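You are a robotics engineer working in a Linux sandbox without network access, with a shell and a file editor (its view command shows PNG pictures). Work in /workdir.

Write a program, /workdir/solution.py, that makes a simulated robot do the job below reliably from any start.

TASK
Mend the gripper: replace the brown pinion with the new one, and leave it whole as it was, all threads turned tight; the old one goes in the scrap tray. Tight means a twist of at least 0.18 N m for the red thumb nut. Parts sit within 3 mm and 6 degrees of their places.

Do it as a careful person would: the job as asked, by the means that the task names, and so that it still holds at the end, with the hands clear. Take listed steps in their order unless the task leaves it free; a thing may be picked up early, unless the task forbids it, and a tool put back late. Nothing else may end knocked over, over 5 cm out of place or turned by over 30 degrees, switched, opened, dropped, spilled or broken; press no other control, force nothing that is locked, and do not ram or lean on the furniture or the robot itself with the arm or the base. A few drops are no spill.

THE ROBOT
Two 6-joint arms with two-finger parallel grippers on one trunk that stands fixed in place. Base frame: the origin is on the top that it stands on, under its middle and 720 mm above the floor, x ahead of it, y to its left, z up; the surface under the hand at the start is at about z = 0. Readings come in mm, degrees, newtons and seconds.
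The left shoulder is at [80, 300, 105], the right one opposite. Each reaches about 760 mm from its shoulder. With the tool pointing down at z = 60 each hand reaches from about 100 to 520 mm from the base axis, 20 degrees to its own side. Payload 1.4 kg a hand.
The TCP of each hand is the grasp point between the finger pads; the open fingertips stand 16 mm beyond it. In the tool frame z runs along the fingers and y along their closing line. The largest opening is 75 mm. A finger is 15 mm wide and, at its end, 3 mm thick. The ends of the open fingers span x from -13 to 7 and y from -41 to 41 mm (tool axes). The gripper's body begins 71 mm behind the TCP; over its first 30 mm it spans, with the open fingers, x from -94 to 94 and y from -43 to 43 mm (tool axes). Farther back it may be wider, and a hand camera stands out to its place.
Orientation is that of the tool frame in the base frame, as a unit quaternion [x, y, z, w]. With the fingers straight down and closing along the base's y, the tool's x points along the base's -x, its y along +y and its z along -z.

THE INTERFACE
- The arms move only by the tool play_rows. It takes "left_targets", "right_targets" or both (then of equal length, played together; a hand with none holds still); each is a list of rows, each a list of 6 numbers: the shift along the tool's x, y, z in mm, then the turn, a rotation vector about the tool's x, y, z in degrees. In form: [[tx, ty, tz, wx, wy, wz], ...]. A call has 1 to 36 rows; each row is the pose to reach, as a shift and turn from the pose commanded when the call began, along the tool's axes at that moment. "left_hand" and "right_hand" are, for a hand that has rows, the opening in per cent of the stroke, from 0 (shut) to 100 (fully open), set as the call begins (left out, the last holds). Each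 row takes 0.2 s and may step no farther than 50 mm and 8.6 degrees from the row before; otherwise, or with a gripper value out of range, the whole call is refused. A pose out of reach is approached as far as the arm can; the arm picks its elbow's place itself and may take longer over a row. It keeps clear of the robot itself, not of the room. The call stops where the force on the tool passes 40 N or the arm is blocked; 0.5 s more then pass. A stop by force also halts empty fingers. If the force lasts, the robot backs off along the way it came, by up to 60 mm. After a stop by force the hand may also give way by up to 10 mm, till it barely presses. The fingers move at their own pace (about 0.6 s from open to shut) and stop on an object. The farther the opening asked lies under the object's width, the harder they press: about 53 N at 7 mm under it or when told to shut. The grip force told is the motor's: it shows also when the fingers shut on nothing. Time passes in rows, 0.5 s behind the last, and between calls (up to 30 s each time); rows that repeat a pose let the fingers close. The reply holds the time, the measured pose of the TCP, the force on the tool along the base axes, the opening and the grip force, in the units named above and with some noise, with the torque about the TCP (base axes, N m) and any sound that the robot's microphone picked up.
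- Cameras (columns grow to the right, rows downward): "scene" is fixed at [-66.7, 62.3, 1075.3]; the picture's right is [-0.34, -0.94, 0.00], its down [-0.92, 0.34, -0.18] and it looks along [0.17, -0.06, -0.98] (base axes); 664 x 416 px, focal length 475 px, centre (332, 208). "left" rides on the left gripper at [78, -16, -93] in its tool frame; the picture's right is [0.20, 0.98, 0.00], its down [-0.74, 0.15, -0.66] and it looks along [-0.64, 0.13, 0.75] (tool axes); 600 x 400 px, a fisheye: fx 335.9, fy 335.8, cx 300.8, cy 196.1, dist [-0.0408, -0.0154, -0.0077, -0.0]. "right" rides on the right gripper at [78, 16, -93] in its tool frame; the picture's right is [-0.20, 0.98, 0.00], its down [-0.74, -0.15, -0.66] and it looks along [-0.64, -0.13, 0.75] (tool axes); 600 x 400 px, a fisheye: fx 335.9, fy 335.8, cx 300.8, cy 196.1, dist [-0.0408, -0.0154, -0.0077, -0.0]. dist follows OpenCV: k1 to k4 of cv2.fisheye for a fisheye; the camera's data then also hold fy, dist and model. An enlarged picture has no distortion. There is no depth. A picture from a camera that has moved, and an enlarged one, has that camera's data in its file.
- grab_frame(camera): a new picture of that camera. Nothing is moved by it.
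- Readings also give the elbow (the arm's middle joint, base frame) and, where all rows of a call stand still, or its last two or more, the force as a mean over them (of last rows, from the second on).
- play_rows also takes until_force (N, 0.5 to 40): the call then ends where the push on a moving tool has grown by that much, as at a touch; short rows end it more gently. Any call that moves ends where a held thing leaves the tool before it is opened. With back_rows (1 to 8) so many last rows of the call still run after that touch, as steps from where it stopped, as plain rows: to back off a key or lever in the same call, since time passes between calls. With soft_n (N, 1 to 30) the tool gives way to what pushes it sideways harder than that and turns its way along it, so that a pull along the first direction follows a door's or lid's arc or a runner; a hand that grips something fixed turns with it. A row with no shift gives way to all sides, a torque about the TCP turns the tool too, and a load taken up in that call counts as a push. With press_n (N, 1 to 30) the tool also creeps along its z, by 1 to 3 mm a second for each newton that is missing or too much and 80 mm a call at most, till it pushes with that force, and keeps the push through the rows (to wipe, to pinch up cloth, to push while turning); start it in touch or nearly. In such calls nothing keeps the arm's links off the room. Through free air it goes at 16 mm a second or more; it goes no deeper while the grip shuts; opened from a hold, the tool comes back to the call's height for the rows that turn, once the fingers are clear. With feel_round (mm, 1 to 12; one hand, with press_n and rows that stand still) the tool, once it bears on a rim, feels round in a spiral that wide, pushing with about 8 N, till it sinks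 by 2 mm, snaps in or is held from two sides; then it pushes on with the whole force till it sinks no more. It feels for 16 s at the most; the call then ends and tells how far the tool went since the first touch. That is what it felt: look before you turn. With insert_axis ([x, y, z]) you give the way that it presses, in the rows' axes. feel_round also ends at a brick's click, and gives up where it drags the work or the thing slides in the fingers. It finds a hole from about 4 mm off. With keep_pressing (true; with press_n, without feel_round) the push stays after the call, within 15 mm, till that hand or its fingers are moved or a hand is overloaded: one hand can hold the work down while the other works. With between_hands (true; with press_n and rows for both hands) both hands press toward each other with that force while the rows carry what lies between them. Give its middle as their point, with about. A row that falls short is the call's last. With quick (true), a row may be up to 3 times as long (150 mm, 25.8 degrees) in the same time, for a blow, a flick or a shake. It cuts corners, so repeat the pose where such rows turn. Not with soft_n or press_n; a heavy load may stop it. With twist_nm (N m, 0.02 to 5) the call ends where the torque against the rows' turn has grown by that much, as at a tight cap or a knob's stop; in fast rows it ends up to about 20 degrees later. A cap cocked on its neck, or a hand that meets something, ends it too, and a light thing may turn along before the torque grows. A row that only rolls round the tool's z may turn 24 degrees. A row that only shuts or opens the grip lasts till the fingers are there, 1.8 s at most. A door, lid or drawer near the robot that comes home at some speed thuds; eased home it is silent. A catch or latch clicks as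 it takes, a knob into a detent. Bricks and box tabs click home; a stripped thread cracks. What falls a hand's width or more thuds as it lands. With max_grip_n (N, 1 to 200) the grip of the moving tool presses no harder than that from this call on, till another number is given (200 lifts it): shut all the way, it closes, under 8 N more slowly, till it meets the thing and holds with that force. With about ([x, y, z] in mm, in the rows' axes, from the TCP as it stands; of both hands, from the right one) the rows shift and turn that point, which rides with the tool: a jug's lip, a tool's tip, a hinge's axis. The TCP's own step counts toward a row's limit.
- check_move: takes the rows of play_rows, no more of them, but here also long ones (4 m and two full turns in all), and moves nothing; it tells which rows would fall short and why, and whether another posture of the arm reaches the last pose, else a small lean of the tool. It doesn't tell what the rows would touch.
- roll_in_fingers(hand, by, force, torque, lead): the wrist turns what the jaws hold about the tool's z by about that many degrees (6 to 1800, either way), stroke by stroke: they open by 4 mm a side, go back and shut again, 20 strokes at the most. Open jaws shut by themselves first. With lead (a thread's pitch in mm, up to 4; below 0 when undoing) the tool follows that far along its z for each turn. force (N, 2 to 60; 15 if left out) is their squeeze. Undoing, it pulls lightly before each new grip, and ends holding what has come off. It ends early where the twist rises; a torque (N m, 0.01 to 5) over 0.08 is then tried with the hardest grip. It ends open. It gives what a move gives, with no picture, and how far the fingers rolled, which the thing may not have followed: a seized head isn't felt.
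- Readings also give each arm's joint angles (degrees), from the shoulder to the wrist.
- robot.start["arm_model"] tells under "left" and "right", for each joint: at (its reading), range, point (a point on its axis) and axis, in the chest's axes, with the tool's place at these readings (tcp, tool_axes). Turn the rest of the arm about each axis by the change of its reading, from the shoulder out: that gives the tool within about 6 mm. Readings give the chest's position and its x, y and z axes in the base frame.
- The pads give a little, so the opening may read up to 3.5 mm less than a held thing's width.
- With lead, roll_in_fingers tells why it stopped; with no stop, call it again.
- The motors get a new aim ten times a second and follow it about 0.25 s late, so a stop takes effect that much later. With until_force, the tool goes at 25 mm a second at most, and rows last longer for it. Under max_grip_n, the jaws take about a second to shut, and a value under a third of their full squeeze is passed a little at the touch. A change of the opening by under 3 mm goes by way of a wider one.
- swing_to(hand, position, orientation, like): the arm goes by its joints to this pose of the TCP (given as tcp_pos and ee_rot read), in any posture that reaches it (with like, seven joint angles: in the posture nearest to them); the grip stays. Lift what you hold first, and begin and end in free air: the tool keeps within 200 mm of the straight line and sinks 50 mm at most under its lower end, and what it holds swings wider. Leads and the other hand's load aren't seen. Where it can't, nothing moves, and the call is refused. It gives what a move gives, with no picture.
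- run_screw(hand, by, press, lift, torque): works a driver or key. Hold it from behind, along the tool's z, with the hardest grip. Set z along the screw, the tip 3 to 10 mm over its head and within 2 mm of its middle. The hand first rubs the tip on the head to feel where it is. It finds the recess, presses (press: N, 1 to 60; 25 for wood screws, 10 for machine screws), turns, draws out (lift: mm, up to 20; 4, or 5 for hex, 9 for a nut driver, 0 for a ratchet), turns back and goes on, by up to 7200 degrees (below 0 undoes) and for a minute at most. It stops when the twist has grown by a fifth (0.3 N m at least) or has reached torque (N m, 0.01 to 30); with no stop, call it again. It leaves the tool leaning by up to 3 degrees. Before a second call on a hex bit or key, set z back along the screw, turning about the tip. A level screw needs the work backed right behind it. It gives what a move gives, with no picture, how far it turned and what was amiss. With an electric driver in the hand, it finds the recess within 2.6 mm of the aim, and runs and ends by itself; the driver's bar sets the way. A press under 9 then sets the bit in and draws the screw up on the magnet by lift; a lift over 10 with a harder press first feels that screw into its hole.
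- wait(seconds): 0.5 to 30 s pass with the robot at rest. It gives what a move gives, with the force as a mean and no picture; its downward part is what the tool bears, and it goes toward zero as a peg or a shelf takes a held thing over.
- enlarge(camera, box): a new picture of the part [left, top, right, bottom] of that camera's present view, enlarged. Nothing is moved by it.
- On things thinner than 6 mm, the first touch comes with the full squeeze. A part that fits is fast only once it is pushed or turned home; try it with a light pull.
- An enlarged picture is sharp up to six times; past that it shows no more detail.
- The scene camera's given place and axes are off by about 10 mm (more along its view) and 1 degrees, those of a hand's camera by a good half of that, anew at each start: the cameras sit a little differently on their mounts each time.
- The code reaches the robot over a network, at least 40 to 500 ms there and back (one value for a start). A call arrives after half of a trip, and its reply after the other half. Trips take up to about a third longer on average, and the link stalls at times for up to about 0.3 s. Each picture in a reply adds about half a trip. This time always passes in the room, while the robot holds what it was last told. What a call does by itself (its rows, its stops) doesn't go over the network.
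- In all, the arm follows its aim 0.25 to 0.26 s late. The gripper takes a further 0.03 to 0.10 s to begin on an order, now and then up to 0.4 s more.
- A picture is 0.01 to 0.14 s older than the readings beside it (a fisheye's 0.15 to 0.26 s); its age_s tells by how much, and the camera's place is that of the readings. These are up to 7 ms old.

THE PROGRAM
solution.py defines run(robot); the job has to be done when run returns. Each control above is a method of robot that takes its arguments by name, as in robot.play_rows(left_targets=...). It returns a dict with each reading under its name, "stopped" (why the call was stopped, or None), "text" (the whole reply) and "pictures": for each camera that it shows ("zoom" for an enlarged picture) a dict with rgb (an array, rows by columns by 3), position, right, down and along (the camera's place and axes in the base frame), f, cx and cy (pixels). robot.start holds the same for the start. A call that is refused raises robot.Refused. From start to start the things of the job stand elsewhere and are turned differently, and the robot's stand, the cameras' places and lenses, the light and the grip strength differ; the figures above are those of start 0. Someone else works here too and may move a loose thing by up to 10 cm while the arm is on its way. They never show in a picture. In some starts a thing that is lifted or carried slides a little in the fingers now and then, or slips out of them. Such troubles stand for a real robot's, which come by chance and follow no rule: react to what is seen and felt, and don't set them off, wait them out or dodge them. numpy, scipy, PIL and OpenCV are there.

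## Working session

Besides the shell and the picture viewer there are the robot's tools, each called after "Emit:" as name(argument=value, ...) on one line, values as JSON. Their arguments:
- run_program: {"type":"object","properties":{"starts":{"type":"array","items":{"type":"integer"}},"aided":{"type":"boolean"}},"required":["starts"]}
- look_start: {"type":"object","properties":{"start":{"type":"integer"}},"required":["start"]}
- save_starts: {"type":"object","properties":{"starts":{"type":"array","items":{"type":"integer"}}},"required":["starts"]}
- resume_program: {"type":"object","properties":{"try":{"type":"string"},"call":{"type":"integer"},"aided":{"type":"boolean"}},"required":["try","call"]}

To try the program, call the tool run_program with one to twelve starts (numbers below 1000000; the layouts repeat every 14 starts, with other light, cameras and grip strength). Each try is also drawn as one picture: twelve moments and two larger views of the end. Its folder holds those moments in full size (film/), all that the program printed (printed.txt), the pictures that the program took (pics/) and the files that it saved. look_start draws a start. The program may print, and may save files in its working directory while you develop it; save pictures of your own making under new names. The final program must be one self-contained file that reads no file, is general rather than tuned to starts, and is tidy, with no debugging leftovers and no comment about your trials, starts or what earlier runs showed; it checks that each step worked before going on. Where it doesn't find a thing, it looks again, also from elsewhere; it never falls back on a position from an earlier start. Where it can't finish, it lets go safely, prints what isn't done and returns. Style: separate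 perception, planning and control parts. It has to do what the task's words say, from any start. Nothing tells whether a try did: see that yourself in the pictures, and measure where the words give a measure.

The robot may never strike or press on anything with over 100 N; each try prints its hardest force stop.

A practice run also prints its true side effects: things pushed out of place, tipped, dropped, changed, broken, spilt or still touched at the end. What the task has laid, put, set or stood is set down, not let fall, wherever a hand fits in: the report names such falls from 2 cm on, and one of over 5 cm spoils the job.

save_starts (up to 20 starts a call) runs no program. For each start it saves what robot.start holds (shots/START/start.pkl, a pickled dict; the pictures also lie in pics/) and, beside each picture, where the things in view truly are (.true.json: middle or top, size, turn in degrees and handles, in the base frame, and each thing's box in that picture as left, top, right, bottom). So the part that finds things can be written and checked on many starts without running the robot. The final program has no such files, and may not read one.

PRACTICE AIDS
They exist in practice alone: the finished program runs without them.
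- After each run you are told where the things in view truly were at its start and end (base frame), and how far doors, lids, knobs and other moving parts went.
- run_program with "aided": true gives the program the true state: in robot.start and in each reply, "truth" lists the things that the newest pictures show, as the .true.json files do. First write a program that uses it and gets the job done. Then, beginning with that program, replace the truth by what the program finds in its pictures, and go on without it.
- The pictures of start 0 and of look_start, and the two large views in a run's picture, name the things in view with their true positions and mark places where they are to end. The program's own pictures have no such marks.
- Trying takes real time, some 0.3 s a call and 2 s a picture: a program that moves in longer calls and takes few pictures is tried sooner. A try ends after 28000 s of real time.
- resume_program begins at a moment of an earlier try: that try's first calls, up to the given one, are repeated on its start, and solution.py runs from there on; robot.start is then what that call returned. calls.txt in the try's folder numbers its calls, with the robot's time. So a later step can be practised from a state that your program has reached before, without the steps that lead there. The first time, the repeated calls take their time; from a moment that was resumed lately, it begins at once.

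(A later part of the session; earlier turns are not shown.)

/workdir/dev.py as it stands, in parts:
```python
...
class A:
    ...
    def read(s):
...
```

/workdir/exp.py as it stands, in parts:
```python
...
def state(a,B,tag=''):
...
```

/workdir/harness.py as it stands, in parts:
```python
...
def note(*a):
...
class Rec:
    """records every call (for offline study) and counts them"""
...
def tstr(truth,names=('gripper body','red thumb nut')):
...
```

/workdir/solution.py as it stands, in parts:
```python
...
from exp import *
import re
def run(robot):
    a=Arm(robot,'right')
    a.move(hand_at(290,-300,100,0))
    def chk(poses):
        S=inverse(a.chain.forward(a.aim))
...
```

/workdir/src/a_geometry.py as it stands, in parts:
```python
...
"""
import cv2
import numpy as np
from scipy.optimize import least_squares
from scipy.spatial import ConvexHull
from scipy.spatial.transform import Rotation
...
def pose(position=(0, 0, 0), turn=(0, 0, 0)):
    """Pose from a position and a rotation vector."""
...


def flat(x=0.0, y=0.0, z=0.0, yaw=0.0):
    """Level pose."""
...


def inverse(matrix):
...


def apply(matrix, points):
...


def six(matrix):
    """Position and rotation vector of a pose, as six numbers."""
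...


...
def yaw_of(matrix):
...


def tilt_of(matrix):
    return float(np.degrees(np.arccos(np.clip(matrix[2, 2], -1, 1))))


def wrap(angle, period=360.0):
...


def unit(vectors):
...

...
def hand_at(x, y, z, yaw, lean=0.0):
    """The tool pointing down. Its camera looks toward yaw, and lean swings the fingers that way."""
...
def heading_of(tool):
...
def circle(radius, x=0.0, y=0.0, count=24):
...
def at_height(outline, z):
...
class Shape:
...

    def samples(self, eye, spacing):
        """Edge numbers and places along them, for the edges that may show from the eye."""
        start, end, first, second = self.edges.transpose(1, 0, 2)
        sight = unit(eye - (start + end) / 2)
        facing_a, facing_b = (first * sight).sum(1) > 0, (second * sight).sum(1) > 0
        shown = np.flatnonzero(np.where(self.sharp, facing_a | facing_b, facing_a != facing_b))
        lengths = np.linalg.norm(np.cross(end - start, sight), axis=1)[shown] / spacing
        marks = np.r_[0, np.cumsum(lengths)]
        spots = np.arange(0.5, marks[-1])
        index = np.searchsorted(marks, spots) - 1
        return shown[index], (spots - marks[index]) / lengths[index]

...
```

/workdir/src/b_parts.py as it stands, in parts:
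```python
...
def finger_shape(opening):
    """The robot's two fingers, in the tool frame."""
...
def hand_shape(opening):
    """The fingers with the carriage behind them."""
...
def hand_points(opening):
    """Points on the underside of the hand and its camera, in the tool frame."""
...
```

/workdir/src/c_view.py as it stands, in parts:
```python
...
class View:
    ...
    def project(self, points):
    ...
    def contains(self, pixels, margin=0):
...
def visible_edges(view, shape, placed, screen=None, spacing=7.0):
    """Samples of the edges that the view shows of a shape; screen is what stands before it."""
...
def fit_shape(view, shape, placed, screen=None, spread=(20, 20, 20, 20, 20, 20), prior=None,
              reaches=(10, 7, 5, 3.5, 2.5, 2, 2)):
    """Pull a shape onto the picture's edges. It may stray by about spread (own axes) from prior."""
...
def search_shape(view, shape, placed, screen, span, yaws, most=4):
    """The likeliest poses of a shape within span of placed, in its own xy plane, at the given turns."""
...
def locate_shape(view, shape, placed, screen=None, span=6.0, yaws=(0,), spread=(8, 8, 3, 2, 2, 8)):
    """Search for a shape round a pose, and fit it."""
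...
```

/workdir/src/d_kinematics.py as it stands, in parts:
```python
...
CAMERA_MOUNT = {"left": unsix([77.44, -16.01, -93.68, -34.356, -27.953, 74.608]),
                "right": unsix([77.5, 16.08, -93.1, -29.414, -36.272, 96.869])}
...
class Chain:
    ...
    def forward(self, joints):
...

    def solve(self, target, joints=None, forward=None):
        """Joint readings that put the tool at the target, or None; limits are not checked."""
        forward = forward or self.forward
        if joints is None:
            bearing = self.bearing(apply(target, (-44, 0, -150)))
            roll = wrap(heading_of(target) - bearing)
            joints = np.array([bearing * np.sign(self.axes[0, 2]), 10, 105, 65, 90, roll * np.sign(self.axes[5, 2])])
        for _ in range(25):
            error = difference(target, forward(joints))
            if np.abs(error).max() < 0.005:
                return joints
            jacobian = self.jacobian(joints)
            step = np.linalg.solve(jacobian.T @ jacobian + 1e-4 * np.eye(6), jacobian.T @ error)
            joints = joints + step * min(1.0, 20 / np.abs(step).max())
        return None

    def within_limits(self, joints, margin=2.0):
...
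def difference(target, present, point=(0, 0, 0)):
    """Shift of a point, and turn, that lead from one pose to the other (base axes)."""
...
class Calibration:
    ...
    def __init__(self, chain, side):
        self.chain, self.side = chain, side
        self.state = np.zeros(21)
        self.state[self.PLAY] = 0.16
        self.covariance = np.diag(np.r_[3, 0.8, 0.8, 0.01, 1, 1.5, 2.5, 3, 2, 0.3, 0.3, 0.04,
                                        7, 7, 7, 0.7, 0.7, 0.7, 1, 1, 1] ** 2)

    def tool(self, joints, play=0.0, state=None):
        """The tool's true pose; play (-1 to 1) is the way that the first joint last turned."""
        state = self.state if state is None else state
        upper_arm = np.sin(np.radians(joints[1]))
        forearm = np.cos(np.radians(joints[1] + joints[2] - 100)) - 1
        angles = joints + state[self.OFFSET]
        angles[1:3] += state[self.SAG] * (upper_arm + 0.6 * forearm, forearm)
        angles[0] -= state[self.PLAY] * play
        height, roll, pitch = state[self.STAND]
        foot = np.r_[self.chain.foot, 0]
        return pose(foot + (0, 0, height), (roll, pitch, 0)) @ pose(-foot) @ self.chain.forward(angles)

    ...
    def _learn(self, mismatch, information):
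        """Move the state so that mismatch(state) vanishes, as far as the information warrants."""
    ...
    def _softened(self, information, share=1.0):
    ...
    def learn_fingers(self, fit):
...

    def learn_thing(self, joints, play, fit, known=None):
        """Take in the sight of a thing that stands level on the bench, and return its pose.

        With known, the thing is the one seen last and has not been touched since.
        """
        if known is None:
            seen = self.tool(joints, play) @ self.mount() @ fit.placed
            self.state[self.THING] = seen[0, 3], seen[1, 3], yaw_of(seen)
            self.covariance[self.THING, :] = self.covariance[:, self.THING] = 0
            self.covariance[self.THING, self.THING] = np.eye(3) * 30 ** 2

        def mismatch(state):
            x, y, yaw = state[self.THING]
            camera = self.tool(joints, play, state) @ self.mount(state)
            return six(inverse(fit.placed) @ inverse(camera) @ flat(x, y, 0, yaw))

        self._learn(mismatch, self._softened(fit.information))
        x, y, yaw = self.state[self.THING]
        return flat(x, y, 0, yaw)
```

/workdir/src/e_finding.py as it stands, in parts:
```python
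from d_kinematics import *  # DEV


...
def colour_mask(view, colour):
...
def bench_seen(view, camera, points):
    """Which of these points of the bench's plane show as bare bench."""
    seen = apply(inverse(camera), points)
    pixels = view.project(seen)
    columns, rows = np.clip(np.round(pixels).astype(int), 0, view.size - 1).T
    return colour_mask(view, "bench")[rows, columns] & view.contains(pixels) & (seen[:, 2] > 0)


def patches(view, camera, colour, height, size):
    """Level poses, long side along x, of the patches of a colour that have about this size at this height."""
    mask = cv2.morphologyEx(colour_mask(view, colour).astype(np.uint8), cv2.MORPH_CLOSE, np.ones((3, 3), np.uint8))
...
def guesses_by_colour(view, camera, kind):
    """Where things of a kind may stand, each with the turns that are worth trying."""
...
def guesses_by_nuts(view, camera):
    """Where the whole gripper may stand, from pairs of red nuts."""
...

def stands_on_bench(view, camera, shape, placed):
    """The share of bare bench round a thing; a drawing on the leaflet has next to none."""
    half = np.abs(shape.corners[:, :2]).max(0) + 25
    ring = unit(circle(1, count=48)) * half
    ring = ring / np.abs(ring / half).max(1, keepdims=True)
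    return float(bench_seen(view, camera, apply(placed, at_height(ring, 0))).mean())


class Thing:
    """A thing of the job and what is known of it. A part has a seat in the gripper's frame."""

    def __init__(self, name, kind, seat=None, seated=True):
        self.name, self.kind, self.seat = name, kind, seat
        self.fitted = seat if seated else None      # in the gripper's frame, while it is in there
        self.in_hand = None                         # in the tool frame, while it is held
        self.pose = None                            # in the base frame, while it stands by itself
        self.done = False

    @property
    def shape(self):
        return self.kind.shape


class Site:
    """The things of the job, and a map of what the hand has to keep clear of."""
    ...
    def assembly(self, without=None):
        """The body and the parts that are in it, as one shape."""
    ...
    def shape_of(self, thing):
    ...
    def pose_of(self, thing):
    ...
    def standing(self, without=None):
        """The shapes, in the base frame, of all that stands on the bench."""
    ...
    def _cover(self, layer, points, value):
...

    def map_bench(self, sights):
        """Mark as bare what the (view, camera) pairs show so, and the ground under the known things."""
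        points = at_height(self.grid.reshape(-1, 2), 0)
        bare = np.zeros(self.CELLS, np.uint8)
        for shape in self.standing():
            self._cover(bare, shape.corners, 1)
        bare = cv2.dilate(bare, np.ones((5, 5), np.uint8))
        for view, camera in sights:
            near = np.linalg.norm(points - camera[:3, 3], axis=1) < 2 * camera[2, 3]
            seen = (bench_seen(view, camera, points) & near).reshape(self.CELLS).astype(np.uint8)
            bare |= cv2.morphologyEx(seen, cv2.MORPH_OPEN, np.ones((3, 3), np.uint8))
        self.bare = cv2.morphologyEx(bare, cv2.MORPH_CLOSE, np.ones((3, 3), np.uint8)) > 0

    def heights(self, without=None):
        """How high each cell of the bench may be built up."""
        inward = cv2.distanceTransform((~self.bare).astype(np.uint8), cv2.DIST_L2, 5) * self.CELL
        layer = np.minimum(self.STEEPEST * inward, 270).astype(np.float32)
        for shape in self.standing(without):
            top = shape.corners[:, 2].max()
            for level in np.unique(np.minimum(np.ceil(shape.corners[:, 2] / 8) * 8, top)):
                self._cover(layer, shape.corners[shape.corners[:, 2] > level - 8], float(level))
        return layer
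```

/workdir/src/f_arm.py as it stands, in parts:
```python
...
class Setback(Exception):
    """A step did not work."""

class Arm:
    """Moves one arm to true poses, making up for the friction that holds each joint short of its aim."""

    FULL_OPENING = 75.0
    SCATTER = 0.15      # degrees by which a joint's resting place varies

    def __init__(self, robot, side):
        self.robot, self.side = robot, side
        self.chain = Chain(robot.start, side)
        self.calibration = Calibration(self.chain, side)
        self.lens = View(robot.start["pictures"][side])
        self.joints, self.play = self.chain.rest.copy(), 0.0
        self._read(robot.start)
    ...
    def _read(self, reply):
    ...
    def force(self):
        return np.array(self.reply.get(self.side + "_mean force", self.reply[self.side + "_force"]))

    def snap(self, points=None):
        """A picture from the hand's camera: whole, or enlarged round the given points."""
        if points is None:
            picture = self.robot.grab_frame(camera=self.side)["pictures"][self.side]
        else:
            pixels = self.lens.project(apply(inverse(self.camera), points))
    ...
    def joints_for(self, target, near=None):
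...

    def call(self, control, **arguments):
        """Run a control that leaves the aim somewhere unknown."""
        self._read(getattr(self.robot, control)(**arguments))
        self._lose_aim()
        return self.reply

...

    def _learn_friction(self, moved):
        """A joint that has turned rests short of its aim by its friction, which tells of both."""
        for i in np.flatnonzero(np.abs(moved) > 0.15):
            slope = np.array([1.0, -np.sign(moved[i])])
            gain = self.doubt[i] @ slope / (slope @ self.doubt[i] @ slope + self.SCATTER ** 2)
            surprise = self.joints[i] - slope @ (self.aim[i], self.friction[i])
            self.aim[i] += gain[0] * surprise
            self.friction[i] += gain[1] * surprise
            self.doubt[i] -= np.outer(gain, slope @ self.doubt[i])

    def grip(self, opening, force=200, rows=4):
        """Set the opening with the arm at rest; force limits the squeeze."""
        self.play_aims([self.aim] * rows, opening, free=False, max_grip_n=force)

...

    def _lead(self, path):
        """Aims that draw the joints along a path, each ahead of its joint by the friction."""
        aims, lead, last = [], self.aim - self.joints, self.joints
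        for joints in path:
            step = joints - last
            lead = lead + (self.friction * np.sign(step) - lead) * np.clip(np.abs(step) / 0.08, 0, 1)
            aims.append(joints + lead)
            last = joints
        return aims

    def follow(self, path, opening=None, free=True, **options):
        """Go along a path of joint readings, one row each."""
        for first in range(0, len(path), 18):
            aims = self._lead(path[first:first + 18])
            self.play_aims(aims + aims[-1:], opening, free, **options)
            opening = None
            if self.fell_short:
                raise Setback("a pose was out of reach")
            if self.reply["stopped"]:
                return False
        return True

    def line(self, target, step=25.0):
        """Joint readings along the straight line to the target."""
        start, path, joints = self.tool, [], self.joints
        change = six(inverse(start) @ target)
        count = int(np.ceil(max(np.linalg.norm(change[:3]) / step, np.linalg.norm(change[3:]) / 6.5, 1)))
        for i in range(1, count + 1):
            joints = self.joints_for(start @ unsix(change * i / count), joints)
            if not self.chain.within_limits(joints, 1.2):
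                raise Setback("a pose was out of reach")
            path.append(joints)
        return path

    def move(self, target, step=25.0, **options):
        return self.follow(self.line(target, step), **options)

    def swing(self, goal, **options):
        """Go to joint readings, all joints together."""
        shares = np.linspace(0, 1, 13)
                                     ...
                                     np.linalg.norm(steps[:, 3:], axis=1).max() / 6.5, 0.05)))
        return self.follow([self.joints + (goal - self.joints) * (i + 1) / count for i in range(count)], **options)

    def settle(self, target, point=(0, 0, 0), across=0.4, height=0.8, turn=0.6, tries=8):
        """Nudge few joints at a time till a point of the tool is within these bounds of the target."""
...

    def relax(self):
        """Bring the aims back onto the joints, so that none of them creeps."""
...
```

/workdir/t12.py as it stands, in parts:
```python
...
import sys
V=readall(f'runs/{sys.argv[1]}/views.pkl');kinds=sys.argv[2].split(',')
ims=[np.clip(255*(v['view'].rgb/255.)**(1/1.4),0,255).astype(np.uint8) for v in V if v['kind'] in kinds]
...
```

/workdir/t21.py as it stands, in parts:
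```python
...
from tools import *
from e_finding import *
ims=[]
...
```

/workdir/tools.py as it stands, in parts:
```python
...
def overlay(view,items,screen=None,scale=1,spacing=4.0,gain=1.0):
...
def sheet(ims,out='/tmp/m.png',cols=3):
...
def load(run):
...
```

View /tmp/m.png

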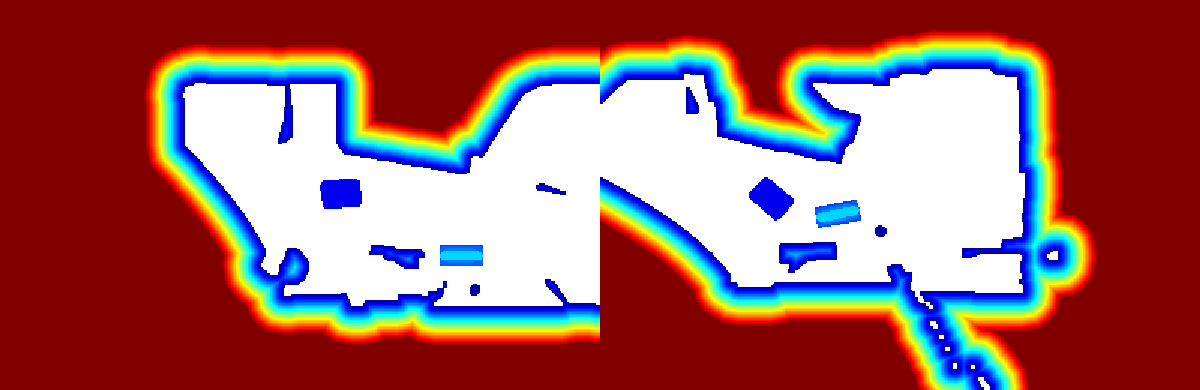

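```bash
cd /workdir && python3 - <<'E'
p='src/a_geometry.py';s=open(p).read()
s=s.replace('''    def samples(self, eye, spacing):''','''    def outline(self, spacing=15.0):
        """Points all along the edges."""
        counts = np.ceil(np.linalg.norm(self.edges[:, 1] - self.edges[:, 0], axis=1) / spacing).astype(int)
        shares = np.concatenate([np.arange(count) / count for count in counts])
        return self.points(np.repeat(np.arange(len(counts)), counts), shares)[0]

    def samples(self, eye, spacing):''')
s=s.replace('''def tilt_of(''','''def levelled(matrix):
    """The same place and turn, standing on the bench."""
    return flat(matrix[0, 3], matrix[1, 3], 0, yaw_of(matrix))


def distance(first, second):
    return float(np.linalg.norm(first[:2, 3] - second[:2, 3]))


def tilt_of(''')
open(p,'w').write(s)

p='src/d_kinematics.py';s=open(p).read()
a=s.index('        self.covariance = np.diag(np.r_[3');b=s.index('    def tool(self, joints')
s=s[:a]+'''        self.covariance = np.diag(np.r_[3, 0.8, 0.8, 0.01, 1, 1.5, 2.5, 3, 2, 0.3, 0.3, 0.04,
                                        7, 7, 7, 0.7, 0.7, 0.7, 1, 1, 1] ** 2)
        self.drift = np.diag(np.r_[0.1, 0.02, 0.02, 0, [0.03] * 5, [0] * 12] ** 2)

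'''+s[b:]
a=s.index('    def learn_thing')
s=s[:a]+'''    def learn_thing(self, joints, play, fit, share=1.0, again=False):
        """Take in the sight of a thing that stands level on the bench, and return its pose.

        With again, the thing is the one seen last and has not been touched since.
        """
        if not again:
            seen = self.tool(joints, play) @ self.mount() @ fit.placed
            self.state[self.THING] = seen[0, 3], seen[1, 3], yaw_of(seen)
            self.covariance[self.THING, :] = self.covariance[:, self.THING] = 0
            self.covariance[self.THING, self.THING] = np.eye(3) * 30 ** 2
            self.covariance += self.drift

        def mismatch(state):
            x, y, yaw = state[self.THING]
            camera = self.tool(joints, play, state) @ self.mount(state)
            return six(inverse(fit.placed) @ inverse(camera) @ flat(x, y, 0, yaw))

        self._learn(mismatch, self._softened(fit.information, share))
        x, y, yaw = self.state[self.THING]
        return flat(x, y, 0, yaw)
'''
s=s.replace('''    def solve(self, target''','''    def radius(self, position):
        return float(np.linalg.norm(np.asarray(position)[:2] - self.foot))

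    def outward(self, position):
        return np.r_[unit(np.asarray(position)[:2] - self.foot), 0]

    def solve(self, target''')
open(p,'w').write(s)

p='src/e_finding.py';s=open(p).read()
s=s.replace('''    columns, rows = np.clip(np.round(pixels).astype(int), 0, view.size - 1).T
    return colour_mask(view, "bench")[rows, columns] & view.contains(pixels) & (seen[:, 2] > 0)
''','''    columns, rows = np.clip(np.round(pixels).astype(int), 0, view.size - 1).T
    mask, light = colour_mask(view, "bench"), view.rgb.mean(2)
    if mask.any():
        mask &= light > 0.45 * np.median(light[mask])
    return mask[rows, columns] & view.contains(pixels) & (seen[:, 2] > 0)
''')
a=s.index('def stands_on_bench');b=s.index('class Thing')
s=s[:a]+'''def guesses_nearby(view, camera, shape, last, screen):
    """Where a thing that has no colour of its own may have been pushed to."""
    found = search_shape(view, shape, inverse(camera) @ levelled(last), screen, 120, range(-90, 90, 9), most=3)
    return [(levelled(camera @ placed), (-4, 0, 4)) for placed in found]


def identify(view, kind, shape, placed, screen, span, turns, spread):
    """Locate a shape; of a pinion's teeth, tell which way the square hole lies."""
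    fit = locate_shape(view, shape, placed, screen, span, turns, spread)
    if kind in (OLD_PINION, NEW_PINION):
        turned = [fit_shape(view, shape, fit.placed @ flat(yaw=turn), screen, spread, reaches=(3, 2, 2))
                  for turn in (-30, 0, 30)]
        fit = max(turned, key=lambda other: other.score)
    return fit


class Sight:
    """A whole picture of a hand's camera, with the joint readings that place it."""

    def __init__(self, view, calibration, joints, play, opening):
        self.view, self.calibration, self.joints, self.play, self.opening = view, calibration, joints, play, opening

    @property
    def camera(self):
        return self.calibration.tool(self.joints, self.play) @ self.calibration.mount()

    @property
    def screen(self):
        return hand_shape(self.opening).placed(inverse(self.calibration.mount()))


'''+s[b:]
a=s.index('    def map_bench');b=s.index('    def heights')
s=s[:a]+'''    def map_bench(self, sights):
        """Mark as bare what the sights show so, and the ground under the known things."""
        points = at_height(self.grid.reshape(-1, 2), 0)
        bare = np.zeros(self.CELLS, np.uint8)
        for shape in self.standing():
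            self._cover(bare, shape.corners, 1)
        bare = cv2.dilate(bare, np.ones((5, 5), np.uint8))
        for sight in sights:
            camera = sight.camera
            near = np.linalg.norm(points - camera[:3, 3], axis=1) < 2 * camera[2, 3]
            seen = (bench_seen(sight.view, camera, points) & near).reshape(self.CELLS).astype(np.uint8)
            bare |= cv2.morphologyEx(seen, cv2.MORPH_OPEN, np.ones((3, 3), np.uint8))
        self.bare = cv2.morphologyEx(bare, cv2.MORPH_CLOSE, np.ones((3, 3), np.uint8)) > 0

    def surrounded(self, shape, placed):
        """The share of bare bench round a thing; a drawing on the leaflet has little."""
        half = np.abs(shape.corners[:, :2]).max(0) + 20
        ring = circle(1, count=48)
        ring = half * ring / np.abs(ring).max(1, keepdims=True)
        return float(self.bare[self.cells(apply(placed, at_height(ring, 0)))].mean())

    def spot(self, thing, sights):
        """Where the sights show a thing most surely, or None."""
        shape = self.shape_of(thing)
        twins = [self.pose_of(part) for part in self.parts if part.kind is thing.kind and part is not thing
                 and (part.pose is not None or part.fitted is not None)]
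        best, most = None, 0.5
        for sight in sights:
            view, camera, screen = sight.view, sight.camera, sight.screen
            if thing.kind.colour:
                guesses = guesses_by_colour(view, camera, thing.kind)
            elif thing.pose is None:
                guesses = guesses_by_nuts(view, camera)
            else:
                guesses = guesses_nearby(view, camera, shape, thing.pose, screen)
            for guess, turns in guesses:
                ground = self.surrounded(shape, guess)
                if ground < 0.55 or any(distance(guess, twin) < 22 for twin in twins):
                    continue
                placed = inverse(camera) @ guess
                fit = identify(view, thing.kind, shape, placed, screen, 8, turns, (10, 10, 10, 3, 3, 8))
                shown = fit.count / max(len(visible_edges(view, shape, fit.placed)[0]), 15)
                merit = fit.score * min(ground / 0.8, shown / 0.8, 1) * view.contains(view.project(fit.placed[:3, 3]))
                note('   spot', thing.name, '%.2f s%.2f n%d g%.2f' % (merit, fit.score, fit.count, ground), (camera @ fit.placed)[:3, 3])  # DEV
                if merit > most:
                    best, most = levelled(camera @ fit.placed), merit
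        return best

'''+s[b:]
s=s.replace('from d_kinematics import *  # DEV','from d_kinematics import *  # DEV\nfrom harness import note  # DEV')
open(p,'w').write(s)

p='src/f_arm.py';s=open(p).read()
s=s.replace('from d_kinematics import *','from e_finding import *')
s=s.replace('''    SCATTER = 0.15 ''','''    STIFFNESS = np.radians([80, 80, 80, 10, 10, 10])    # N m for each degree between a joint and its aim
    SCATTER = 0.15 ''')
s=s.replace('''        return np.array(self.reply.get(self.side + "_mean force", self.reply[self.side + "_force"]))
''','''        return np.array(self.reply.get(self.side + "_mean force", self.reply[self.side + "_force"]))

    @property
    def twist(self):
        """The torque against a clockwise turn of the hand, less the last joint's friction."""
        return self.reply[self.side + "_ft_torque"][2] - self.friction[5] * self.STIFFNESS[5]
''')
a=s.index('    def call(self');b=s.index('    def _learn_friction')
s=s[:a]+'''    def can_follow(self, path):
        """How many of these joint readings the robot would reach, one after the other."""
        start = inverse(self.chain.forward(self.aim))
        rows = [six(start @ self.chain.forward(joints)).tolist() for joints in path[:36]]
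        verdict = self.robot.check_move(**{self.side + "_targets": rows}).get(self.side + " hand would fall short")
        return int(re.search(r"\\d+", verdict)[0]) - 1 if verdict else len(path)

    def _rows_for(self, aims, pace):
        """Rows that lead through the aims, with more put in where a step would be too long."""
        start, rows, last = inverse(self.chain.forward(self.aim)), [], self.aim
        for aim in aims:
            step = difference(self.chain.forward(aim), self.chain.forward(last)) / pace
            count = int(max(np.linalg.norm(step[:3]) / 45, np.linalg.norm(step[3:]) / 8)) + 1
            rows += [six(start @ self.chain.forward(last + (aim - last) * (i + 1) / count)) for i in range(count)]
            last = aim
        return np.array(rows).tolist()

    def play_aims(self, aims, opening=None, free=True, **options):
        """Play the joint aims as rows; free says that the hand touches nothing."""
        arguments = {self.side + "_targets": self._rows_for(aims, 3 if options.get("quick") else 1), **options}
        if opening is not None:
            arguments[self.side + "_hand"] = float(np.clip(100 * opening / self.FULL_OPENING, 0, 100))
        before = self.joints
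        self._read(self.robot.play_rows(**arguments))
        if self.reply["stopped"] or "approached as far as" in self.reply["text"]:
            self.aim = self.joints.copy()
            self.doubt[:, 0, 0], self.doubt[:, 0, 1], self.doubt[:, 1, 0] = 1.0, 0.0, 0.0
            raise Setback(f"the arm stopped ({self.reply['stopped'] or 'out of reach'})")
        self.aim = np.array(aims[-1], float)
        self.doubt[:, 0, 0] += 0.02 ** 2 + (0.003 * np.abs(self.joints - before).max()) ** 2
        if free:
            self._learn_friction(self.joints - before)

'''+s[b:]
a=s.index('    def grip(self');b=s.index('    def _lead')
s=s[:a]+'''    def grip(self, opening, force=40):
        """Set the opening with the arm at rest; force limits the squeeze."""
        self.play_aims([self.aim] * 2, opening, free=False, max_grip_n=force)

    # ---- moves

'''+s[b:]
a=s.index('    def follow(self');b=s.index('    def line(')
s=s[:a]+'''    def follow(self, path, opening=None, free=True, **options):
        """Go along a path of joint readings, one row each."""
        for first in range(0, len(path), 24):
            aims = self._lead(path[first:first + 24])
            self.play_aims(aims + aims[-1:], opening, free, **options)
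            opening = None

'''+s[b:]
s=s.replace("        return self.follow(self.line(target, step), **options)","        self.follow(self.line(target, step), **options)")
s=s.replace("        return self.follow([self.joints + (goal","        self.follow([self.joints + (goal")
s=s.replace('''    def relax(self):''','''    def lean_on(self, joints, force, point):
        """What to add to the aims so that the hand exerts a force (N) along a line through a point."""
        jacobian = self.chain.jacobian(joints, apply(inverse(self.calibration.tool(joints)), point))
        return np.degrees(jacobian[:3].T @ force) / 1000 / self.STIFFNESS

    def relax(self):''')
open(p,'w').write(s)
p='src/a_geometry.py';s=open(p).read()
s=s.replace("import cv2\nimport numpy as np\nfrom scipy.optimize import least_squares\n","import re\n\nimport cv2\nimport numpy as np\n")
open(p,'w').write(s)
E
sed -i '1a from scipy.optimize import least_squares' tools.py
cat > src/g_planning.py <<'E'
from f_arm import *  # DEV


# =============================================================================
# Planning: ways, grips and places to put things
# =============================================================================

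def between(stops, step):
    """Joint readings from stop to stop, no joint turning by more than step at a time."""
    path = []
    for first, second in zip(stops, stops[1:]):
        count = int(np.abs(second - first).max() / step) + 1
        path += [first + (second - first) * (i + 1) / count for i in range(count)]
    return path


class Planner:
    MARGIN = 12.0           # kept free round obstacles
    COMFORT = (175, 320)    # distances from the arm's foot at which the hand is free to turn

    def __init__(self, arm, site):
        self.arm, self.chain, self.site = arm, arm.chain, site

    def heights(self, without=None):
        """The site's heights with the camera's pole and the arms' feet."""
        layer = self.site.heights(without)
        for centre, radius, height in (((0, 0), 50, 400), (self.chain.foot * (1, -1), 65, 400), (self.chain.foot, 70, 5)):
            inside = np.linalg.norm(self.site.grid - centre, axis=2) < radius
            layer[inside] = np.maximum(layer[inside], height)
        return layer

    def obstacles(self, without=None):
        cells = 2 * int(self.MARGIN / self.site.CELL) + 1
        return cv2.dilate(self.heights(without), cv2.getStructuringElement(cv2.MORPH_ELLIPSE, (cells, cells)))

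    def clearance(self, layer, tool, points):
        """How far the lowest of these points of the tool stays above the obstacles."""
        placed = apply(tool, points)
        ground = layer[self.site.cells(placed)]
        return float((placed[:, 2] - ground).min(where=ground > 0, initial=100))

    def raised(self, tool, height, radius=np.inf):
        """Joint readings for the tool at another height, drawn in to a radius, leaning out as little as it must."""
        outward = self.chain.outward(tool[:3, 3])
        position = np.r_[self.chain.foot, height] + outward * min(self.chain.radius(tool[:3, 3]), radius)
        for lean in range(0, 70, 5):
            target = pose(position, lean * np.cross(outward, (0, 0, 1))) @ pose(-tool[:3, 3]) @ tool
            joints = self.arm.joints_for(target)
            if self.chain.within_limits(joints, 3):
                return joints
        return None

    def hover(self, tool, gap):
        """Joint readings for the tool backed off along its own axis."""
        backed = tool @ flat(z=-gap)
        return self.raised(backed, backed[2, 3])

    def route(self, goal, opening):
        """Joint readings to pass on the way to the goal's, by the lowest way that is clear."""
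        arm, held = self.arm, self.site.held
        layer, points = self.obstacles(), hand_points(opening)
        if held:
            points = np.vstack([points, apply(held.in_hand, held.shape.outline())])
        ends = arm.tool, arm.calibration.tool(goal)
        wanted = min(10, *(self.clearance(layer, end, points) - 1 for end in ends))
        floor = min(end[2, 3] for end in ends)
        best, most = [goal], -np.inf
        for height in floor + np.array([0, 15, 30, 50, 75, 100, 130, 170]):
            up, down = (self.raised(end, height) if end[2, 3] < height - 1 else None for end in ends)
            for radius in (np.inf, 240, 180):
                drawn = [self.raised(end, max(height, end[2, 3]), radius) for end in ends
                         if self.chain.radius(end[:3, 3]) > radius]
                stops = [joints for joints in (up, *drawn, down, goal) if joints is not None]
                tools = [arm.calibration.tool(joints) for joints in between([arm.joints] + stops, 3)]
                room = min(self.clearance(layer, tool, points) for tool in tools)
                if min(apply(tool, points)[:, 2].min() for tool in tools) < min(apply(end, points)[:, 2].min() for end in ends) / 2:
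                    continue
                if room >= wanted:
                    return stops
                if room > most + 1:
                    best, most = stops, room
        note('   route: best room %.0f wanted %.0f' % (most, wanted))  # DEV
        return best

    def reachable(self, tool, gap, opening):
        """Whether the robot gets there from the hover, with some room to spare toward its own foot."""
        arm = self.arm
        joints, hover = arm.joints_for(tool), self.hover(tool, gap)
        nearer = arm.joints_for(pose(-5 * self.chain.outward(tool[:3, 3])) @ tool, joints)
        if hover is None or nearer is None:
            return False
        path = between([arm.joints, *self.route(hover, opening), joints, nearer], 22)
        return arm.can_follow(path) == len(path)

    def choose(self, options, opening, gap, without=None):
        """Of (cost, tool pose, label) options, the label of the best that the hand can take, or None."""
        layer, points, ranked = self.obstacles(without), hand_points(opening), []
        for cost, tool, label in options:
            joints = self.arm.joints_for(tool)
            if self.chain.within_limits(joints, 4):
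                crowding = max(5 - self.clearance(layer, tool, points[points[:, 2] < -30]), 0)
                ranked.append((cost + crowding + (abs(joints[5]) / 60) ** 2, tool, label))
        ranked.sort(key=lambda option: option[0])
        return next((label for _, tool, label in ranked[:40] if self.reachable(tool, gap, opening)), None)

    def parking(self, part, grip, avoid=()):
        """A level pose for the part on bare bench near the gripper, where this grip on it is easy."""
        site, opening = self.site, part.kind.width + 16
        layer, points, outline = self.obstacles(part), hand_points(opening), part.shape.outline(30)
        room = cv2.distanceTransform((self.heights(part) == 0).astype(np.uint8), cv2.DIST_L2, 5) * site.CELL
        spots = site.grid[::3, ::3].reshape(-1, 2)
        radii = np.linalg.norm(spots - self.chain.foot, axis=1)
        spots = spots[(radii > self.COMFORT[0]) & (radii < self.COMFORT[1]) & (room[site.cells(spots)] > 25)]
        options = []
        for spot in spots:
            bearing = self.chain.bearing(spot)
            if abs(bearing) > 115 or any(np.linalg.norm(spot - other[:2, 3]) < 60 for other in avoid):
                continue
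            for turn in (0, 40, -40, 80, -80):
                place = flat(*spot, 0, bearing + turn - heading_of(grip))
                cost = (distance(place, site.body.pose) + 0.25 * abs(turn)
                        + 6 * max(50 - room[site.cells(apply(place, outline))].min(), 0)
                        + 10 * max(15 - self.clearance(layer, place @ grip, points), 0))
                options.append((cost, place))
        options.sort(key=lambda option: option[0])
        for cost, place in options[:200:4]:
            if self.chain.within_limits(self.arm.joints_for(place @ grip), 6) and self.reachable(place @ grip, 35, opening):
                note('   parking', part.name, place[:2, 3], 'yaw %.0f cost %.0f' % (yaw_of(place), cost))  # DEV
                return place
        raise Setback(f"there is no room to put the {part.name} down")

    def sweep_of(self, axis, height):
        """The headings between which the hand, now over a nut, can turn round it at that height."""
        arm = self.arm
        bearing = self.chain.bearing(axis)
        start = bearing + wrap(heading_of(arm.tool) - bearing)
        x, y, _ = axis - 4 * self.chain.outward(axis)
        ends = []
        for way in (-1, 1):
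            path, joints = [], arm.joints
            for heading in start + way * np.arange(0, 250, 8):
                joints = arm.joints_for(hand_at(x, y, height, heading), joints)
                if not self.chain.within_limits(joints, 6):
                    break
                path.append(joints)
            ends.append(start + way * 8 * max(arm.can_follow(path) - 1 if path else 0, 0))
        return ends

    def better_place(self):
        """Where to shift the gripper, at most 40 mm, if a nut is too near the arm's foot or too far; else None."""
        body = self.site.body.pose

        def awkwardness(placed):
            radii = [self.chain.radius((placed @ nut.seat)[:3, 3]) for nut in self.site.nuts]
            return max(145 - min(radii), max(radii) - 380, 0)

        if awkwardness(body) < 8:
            return None
        room = cv2.distanceTransform((self.heights(self.site.body) == 0).astype(np.uint8), cv2.DIST_L2, 5)
        outline = self.site.body.shape.outline(30)
        places = [flat(x, y) @ body for radius in range(10, 41, 5) for x, y in circle(radius)]
        return min(places, key=lambda place: 3 * awkwardness(place) + distance(place, body)
                   + 4 * max(15 - self.site.CELL * room[self.site.cells(apply(place, outline))].min(), 0))
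E
cat > src/h_looking.py <<'E'
from g_planning import *  # DEV
from harness import trace  # DEV


# =============================================================================
# Control: looking with the hand's camera
# =============================================================================

class Eye:
    """Takes the pictures and keeps the site up to date with what they show."""

    GOOD = 0.52     # the least score of a shape that is truly there

    def __init__(self, arm, site):
        self.arm, self.site = arm, site

    def whole(self):
        arm = self.arm
        return Sight(arm.snap(), arm.calibration, arm.joints, arm.play, arm.opening)

    def sweep(self, stance=(-30, 100, 84, 62, 90), bearings=(0, 35, -35, -70, -105, -140)):
        """Look down on the bench from high up, all round the arm's foot."""
        arm, sights = self.arm, []
        for bearing in bearings:
            arm.swing(np.array([bearing, *stance], float))
            sights.append(self.whole())
            trace(self, sights[-1].view, 'sweep', sight=sights[-1])  # DEV
        return sights

    def screen(self, without=None):
        """All that may hide a thing, in the camera's frame."""
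        arm, held = self.arm, self.site.held
        shape = hand_shape(arm.opening)
        if held not in (None, without):
            shape = shape + held.shape.placed(held.in_hand)
        shape = shape.placed(arm.tool)
        for other in self.site.standing(without):
            if np.linalg.norm(other.corners.mean(0)[:2] - arm.tool[:2, 3]) < 160:
                shape = shape + other
        return shape.placed(inverse(arm.camera))

    def check_fingers(self):
        """Learn where the camera sits on the hand."""
        arm = self.arm
        for opening, shifts in ((26, (0,)), (arm.FULL_OPENING, (0,)))[::-1]:
            arm.grip(opening)
            fingers = finger_shape(arm.opening)
            view = arm.snap(apply(arm.tool, fingers.corners[fingers.corners[:, 2] > -30] * (1, 1.2, 1) + (8, 0, 0)))
            placed, shifts = inverse(arm.calibration.mount()), (-8, 0, 8) if opening > 70 else (0,)
            fit = max((fit_shape(view, fingers, placed @ flat(x, y), spread=(9, 9, 9, 0.7, 0.7, 0.7),
                                 reaches=(30, 20, 14, 10, 7, 5, 3, 2, 2)) for x in shifts for y in shifts),
                      key=lambda fit: fit.score)
            trace(self, view, 'fingers', [(fingers, fit)])  # DEV
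            if fit.score < self.GOOD:
                raise Setback("the fingers don't show clearly")
            arm.calibration.learn_fingers(fit)

    def close_look(self, thing, span=14.0, again=False):
        """Measure a thing that stands on the bench about where it is thought to; False if it isn't there."""
        arm, shape = self.arm, self.site.shape_of(thing)
        corners = apply(thing.pose, shape.corners)
        self.view = view = arm.snap(np.vstack([corners + (x, y, 0) for x, y in circle(span, count=4)]))
        screen = self.screen(thing)
        turns = (0, 15, 30) if thing.kind is NUT else (-10, -5, 0, 5, 10)
        fit = identify(view, thing.kind, shape, inverse(arm.camera) @ thing.pose, screen, span, turns, (8, 8, 5, 2, 2, 8))
        trace(self, view, 'close ' + thing.name, [(shape, fit)], thing.pose)  # DEV
        if fit.score < self.GOOD or fit.count < 30:
            return False
        level = levelled(arm.camera @ fit.placed)
        if thing.kind is not TRAY:
            level = arm.calibration.learn_thing(arm.joints, arm.play, fit, 1 if thing is self.site.body else 5, again)
        fit = fit_shape(view, shape, fit.placed, screen, (5, 5, 1, 0.3, 0.3, 5), inverse(arm.camera) @ level, (2, 2))
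        thing.pose = arm.camera @ fit.placed
        return True

    def measure_fitted(self, part, span=3.0, spread=(2, 2, 3, 2, 2, 8)):
        """Measure, in the last picture, how a part sits in the gripper; False if it isn't there."""
        camera = self.arm.camera
        body = inverse(camera) @ self.site.body.pose
        turns = (-15, 0, 15) if part.kind is NUT else (0,)
        fits = [locate_shape(self.view, part.shape, body @ flat(z=rise) @ part.fitted, self.screen(part), span, turns, spread)
                for rise in ((-1.5, 0, 1.5) if part.kind is NUT else (0,))]
        fit = max(fits, key=lambda fit: fit.score)
        trace(self, self.view, 'fitted ' + part.name, [(part.shape, fit)], self.site.body.pose @ part.seat)  # DEV
        if fit.score < self.GOOD:
            return False
        part.fitted = inverse(body) @ fit.placed
        return True

    def measure_held(self, part, fresh=True, span=5.0):
        """Measure how a part sits in the fingers; False if it doesn't show there."""
        arm = self.arm
        if fresh:
            self.view = arm.snap(apply(arm.tool @ part.in_hand, part.shape.corners * 1.2))
        mount = arm.calibration.mount()
        screen = hand_shape(arm.opening + 1).placed(inverse(mount))
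        turns = (-15, 0, 15) if part.kind is NUT else (-5, 0, 5)
        fit = locate_shape(self.view, part.shape, inverse(mount) @ part.in_hand, screen, span, turns, (3, 3, 3, 3, 3, 6))
        trace(self, self.view, 'held ' + part.name, [(part.shape, fit)], arm.tool @ part.in_hand)  # DEV
        if fit.score < self.GOOD:
            return False
        part.in_hand = mount @ fit.placed
        return True

    def track_body(self, without=None, fresh=True):
        """Bring the gripper's pose up to date from what shows of it; False if that isn't where it was."""
        arm, body, shape = self.arm, self.site.body, self.site.assembly(without)
        if fresh:
            points = apply(body.pose, shape.corners[shape.corners[:, 2] > 20])
            held = self.site.held
            self.view = arm.snap(np.vstack([points, apply(arm.tool @ held.in_hand, held.shape.corners)]) if held else points)
        screen = self.screen(body)
        if without is not None and without.fitted is not None:
            screen = screen + without.shape.placed(inverse(arm.camera) @ body.pose @ without.fitted)
        fit = locate_shape(self.view, shape, inverse(arm.camera) @ body.pose, screen, 4, (-2, 0, 2), (2, 2, 1, 0.4, 0.4, 2))
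        trace(self, self.view, 'track', [(shape, fit)], body.pose)  # DEV
        if fit.score < self.GOOD - 0.07 or fit.count < 40:
            return False
        body.pose = arm.camera @ fit.placed
        return True
E
cat > src/i_handling.py <<'E'
from h_looking import *  # DEV


# =============================================================================
# Control: picking, placing and fitting
# =============================================================================

class Handler:
    """What one hand can do with the parts."""

    HOVER = 35.0
    NUDGES = ((0, 0), (0, 0), (0.7, 0), (-0.7, 0), (0, 0.7), (0, -0.7))

    def __init__(self, arm, site):
        self.arm, self.site = arm, site
        self.eye, self.planner = Eye(arm, site), Planner(arm, site)

    def travel(self, goal, opening=None):
        """Go over all obstacles to these joint readings."""
        if goal is None:
            raise Setback("a pose was out of reach")
        for stop in self.planner.route(goal, max(self.arm.opening, opening or 0)):
            self.arm.swing(stop, opening=opening)
            opening = None

    def rise(self, height, step=8.0):
        """Go straight up to this height, as far as the wrist allows without leaning."""
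        tool = self.arm.tool
        for lift in np.arange(height - tool[2, 3], 0, -5):
            if self.chain_allows(pose((0, 0, lift)) @ tool):
                return self.arm.move(pose((0, 0, lift)) @ tool, step, free=False)

    def chain_allows(self, tool):
        return self.arm.chain.within_limits(self.arm.joints_for(tool, self.arm.joints), 2.5)

    def go_aloft(self):
        """Leave for the height from which the bench is surveyed."""
        joints = self.arm.joints
        self.travel(self.planner.raised(self.arm.tool, 230, 190))
        return joints

    def search(self, thing):
        """Find a thing that isn't where it was: from here, else from all round."""
        site = self.site
        found = site.spot(thing, [self.eye.whole()])
        for stance, bearings in (((-30, 100, 84, 62, 90), (35, 0, -35, -70, -105, -140)),
                                 ((-20, 95, 80, 118, -90), (-70, -35, 0, 35, 70, 95))):
            if found is None:
                self.go_aloft()
                found = site.spot(thing, self.eye.sweep(stance, bearings))
        if found is None:
            raise Setback(f"the {thing.name} is nowhere to be seen")
        thing.pose = found

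    def approach(self, thing, plan, opening):
        """Hover over the tool pose that plan() gives on a thing, and see it from there; returns that pose."""
        for _ in range(5):
            grip, before = plan(), thing.pose
            self.travel(self.planner.hover(thing.pose @ grip, self.HOVER), opening)
            if not self.eye.close_look(thing):
                self.search(thing)
            elif distance(before, thing.pose) < 10:
                if thing.kind is NUT:
                    thing.pose = thing.pose @ flat(yaw=-45 * round(wrap(yaw_of(thing.pose) - yaw_of(before)) / 45))
                if abs(wrap(yaw_of(thing.pose) - yaw_of(before))) < 24:
                    return grip
        raise Setback(f"the {thing.name} can't be pinned down")

    def grip_in_body(self, part):
        """The grip with which the hand can take a part out of the gripper, or put it in."""
        body = self.site.body.pose
        options = [(0.2 * rank * (part.kind is JAW), body @ part.seat @ grip, grip)
                   for rank, grip in enumerate(part.kind.grips)]
        grip = self.planner.choose(options, part.kind.width + 8, self.HOVER, self.site.body)
        if grip is None:
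            raise Setback(f"the {part.name}'s seat is out of reach")
        return grip

    def close_on(self, part, tool):
        """From the hover, grip a part."""
        arm = self.arm
        arm.move(tool @ flat(z=-15), 10)
        arm.settle(tool @ flat(z=-15), across=0.9, height=2, turn=0.8, tries=3)
        arm.move(tool, 4, free=False)
        if abs(arm.tool[2, 3] - tool[2, 3]) > 0.9:
            arm.settle(tool, across=1.2, height=0.9, turn=1, tries=2)
        note('   close_on', difference(tool, arm.tool))  # DEV
        arm.relax()
        arm.grip(0)
        if abs(arm.opening - part.kind.width) > 3:
            missed = arm.opening
            arm.grip(part.kind.width + 12)
            raise Setback(f"the fingers shut to {missed:.0f} mm on the {part.name}")

    def take(self, part):
        """The part now goes with the hand."""
        part.in_hand = inverse(self.arm.tool) @ self.site.pose_of(part)
        part.pose = part.fitted = None

    def check_held(self, part):
        if abs(self.arm.opening - part.kind.width) > 4 or not self.eye.measure_held(part):
            raise Setback(f"the {part.name} doesn't sit right in the fingers")

    def pull_out(self, part):
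        """Lift a part out of the gripper."""
        site, arm = self.site, self.arm
        opening = part.kind.width + (8 if part is site.old else 13)
        grip = inverse(part.seat) @ self.approach(site.body, lambda: part.seat @ self.grip_in_body(part), opening)
        self.eye.measure_fitted(part)
        self.close_on(part, site.pose_of(part) @ grip)
        self.take(part)
        start = arm.tool
        for lift in np.arange(5, part.kind.catches[0] + 9, 5):
            arm.move(pose((0, 0, lift)) @ start, 2.5, free=False)
        self.check_held(part)

    def pick_up(self, part, grips):
        """Lift a part off the bench, with the best of these (cost, grip) pairs; False if none serves."""
        opening, turns = min(part.kind.width + 18, 70), range(0, 360, part.kind.period)

        def plan():
            options = [(cost, part.pose @ flat(yaw=turn) @ grip, (turn, grip)) for cost, grip in grips for turn in turns]
            choice = self.planner.choose(options, opening, self.HOVER, part)
            if choice is None:
                raise OutOfReach(f"the {part.name} is out of reach")
            part.pose = part.pose @ flat(yaw=choice[0])
            return choice[1]

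        grip = self.approach(part, plan, opening)
        self.close_on(part, part.pose @ grip)
        self.take(part)
        self.arm.move(self.arm.tool @ flat(z=-20), 6, free=False)
        self.check_held(part)

    def touch_down(self, tool):
        """From the hover, lower what is held till it bears; False if it meets something too early."""
        arm = self.arm
        arm.move(pose((0, 0, 12)) @ tool, 6)
        arm.settle(pose((0, 0, 12)) @ tool, across=3, height=2, turn=0.7, tries=2)
        for height in (5, *np.arange(2, -13, -2)):
            arm.move(pose((0, 0, height)) @ tool, 2, free=False)
            bearing = arm.tool[2, 3] - tool[2, 3]
            if bearing - height > 2.4:
                note('   touch at %.1f' % bearing, arm.force)  # DEV
                return bearing < 6
        return False

    def let_go(self, part, margin):
        """Open the fingers by a margin and back off; the caller says where the part now is."""
        arm = self.arm
        arm.relax()
        arm.grip(min(arm.opening + margin, arm.FULL_OPENING))
        part.in_hand = None
        start = arm.tool
        for gap in (7, 18):
            arm.move(start @ flat(z=-gap), 4)
        arm.swing(self.planner.hover(start, self.HOVER))

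    def put_down(self, part):
        """Stand the held part on a free spot of the bench."""
        refused = []
        while len(refused) < 3:
            place = self.planner.parking(part, inverse(part.in_hand), refused)
            tool = place @ inverse(part.in_hand)
            self.travel(self.planner.hover(tool, 22))
            if self.touch_down(tool):
                part.pose = levelled(self.arm.tool @ part.in_hand)
                self.let_go(part, 14)
                if not self.eye.close_look(part):
                    self.search(part)
                return
            refused.append(place)
            self.rise(tool[2, 3] + 40)
        raise Setback(f"the {part.name} finds no footing")

    def scrap(self, part):
        """Lay the held part in the tray."""
        tray = self.site.tray

        def plan():
            options = [(0.3 * abs(lean) + 0.2 * abs(shift), flat(shift, 0, TRAY_FLOOR + 17) @ hand_at(0, 0, 0, yaw, lean))
                       for lean in (0, 10, -10, 20, 30) for shift in (0, 20, -20) for yaw in range(0, 360, 30)]
            grip = self.planner.choose([(cost, tray.pose @ grip, grip) for cost, grip in options], 44, self.HOVER + 15, tray)
            if grip is None:
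                raise OutOfReach("the tray is out of reach")
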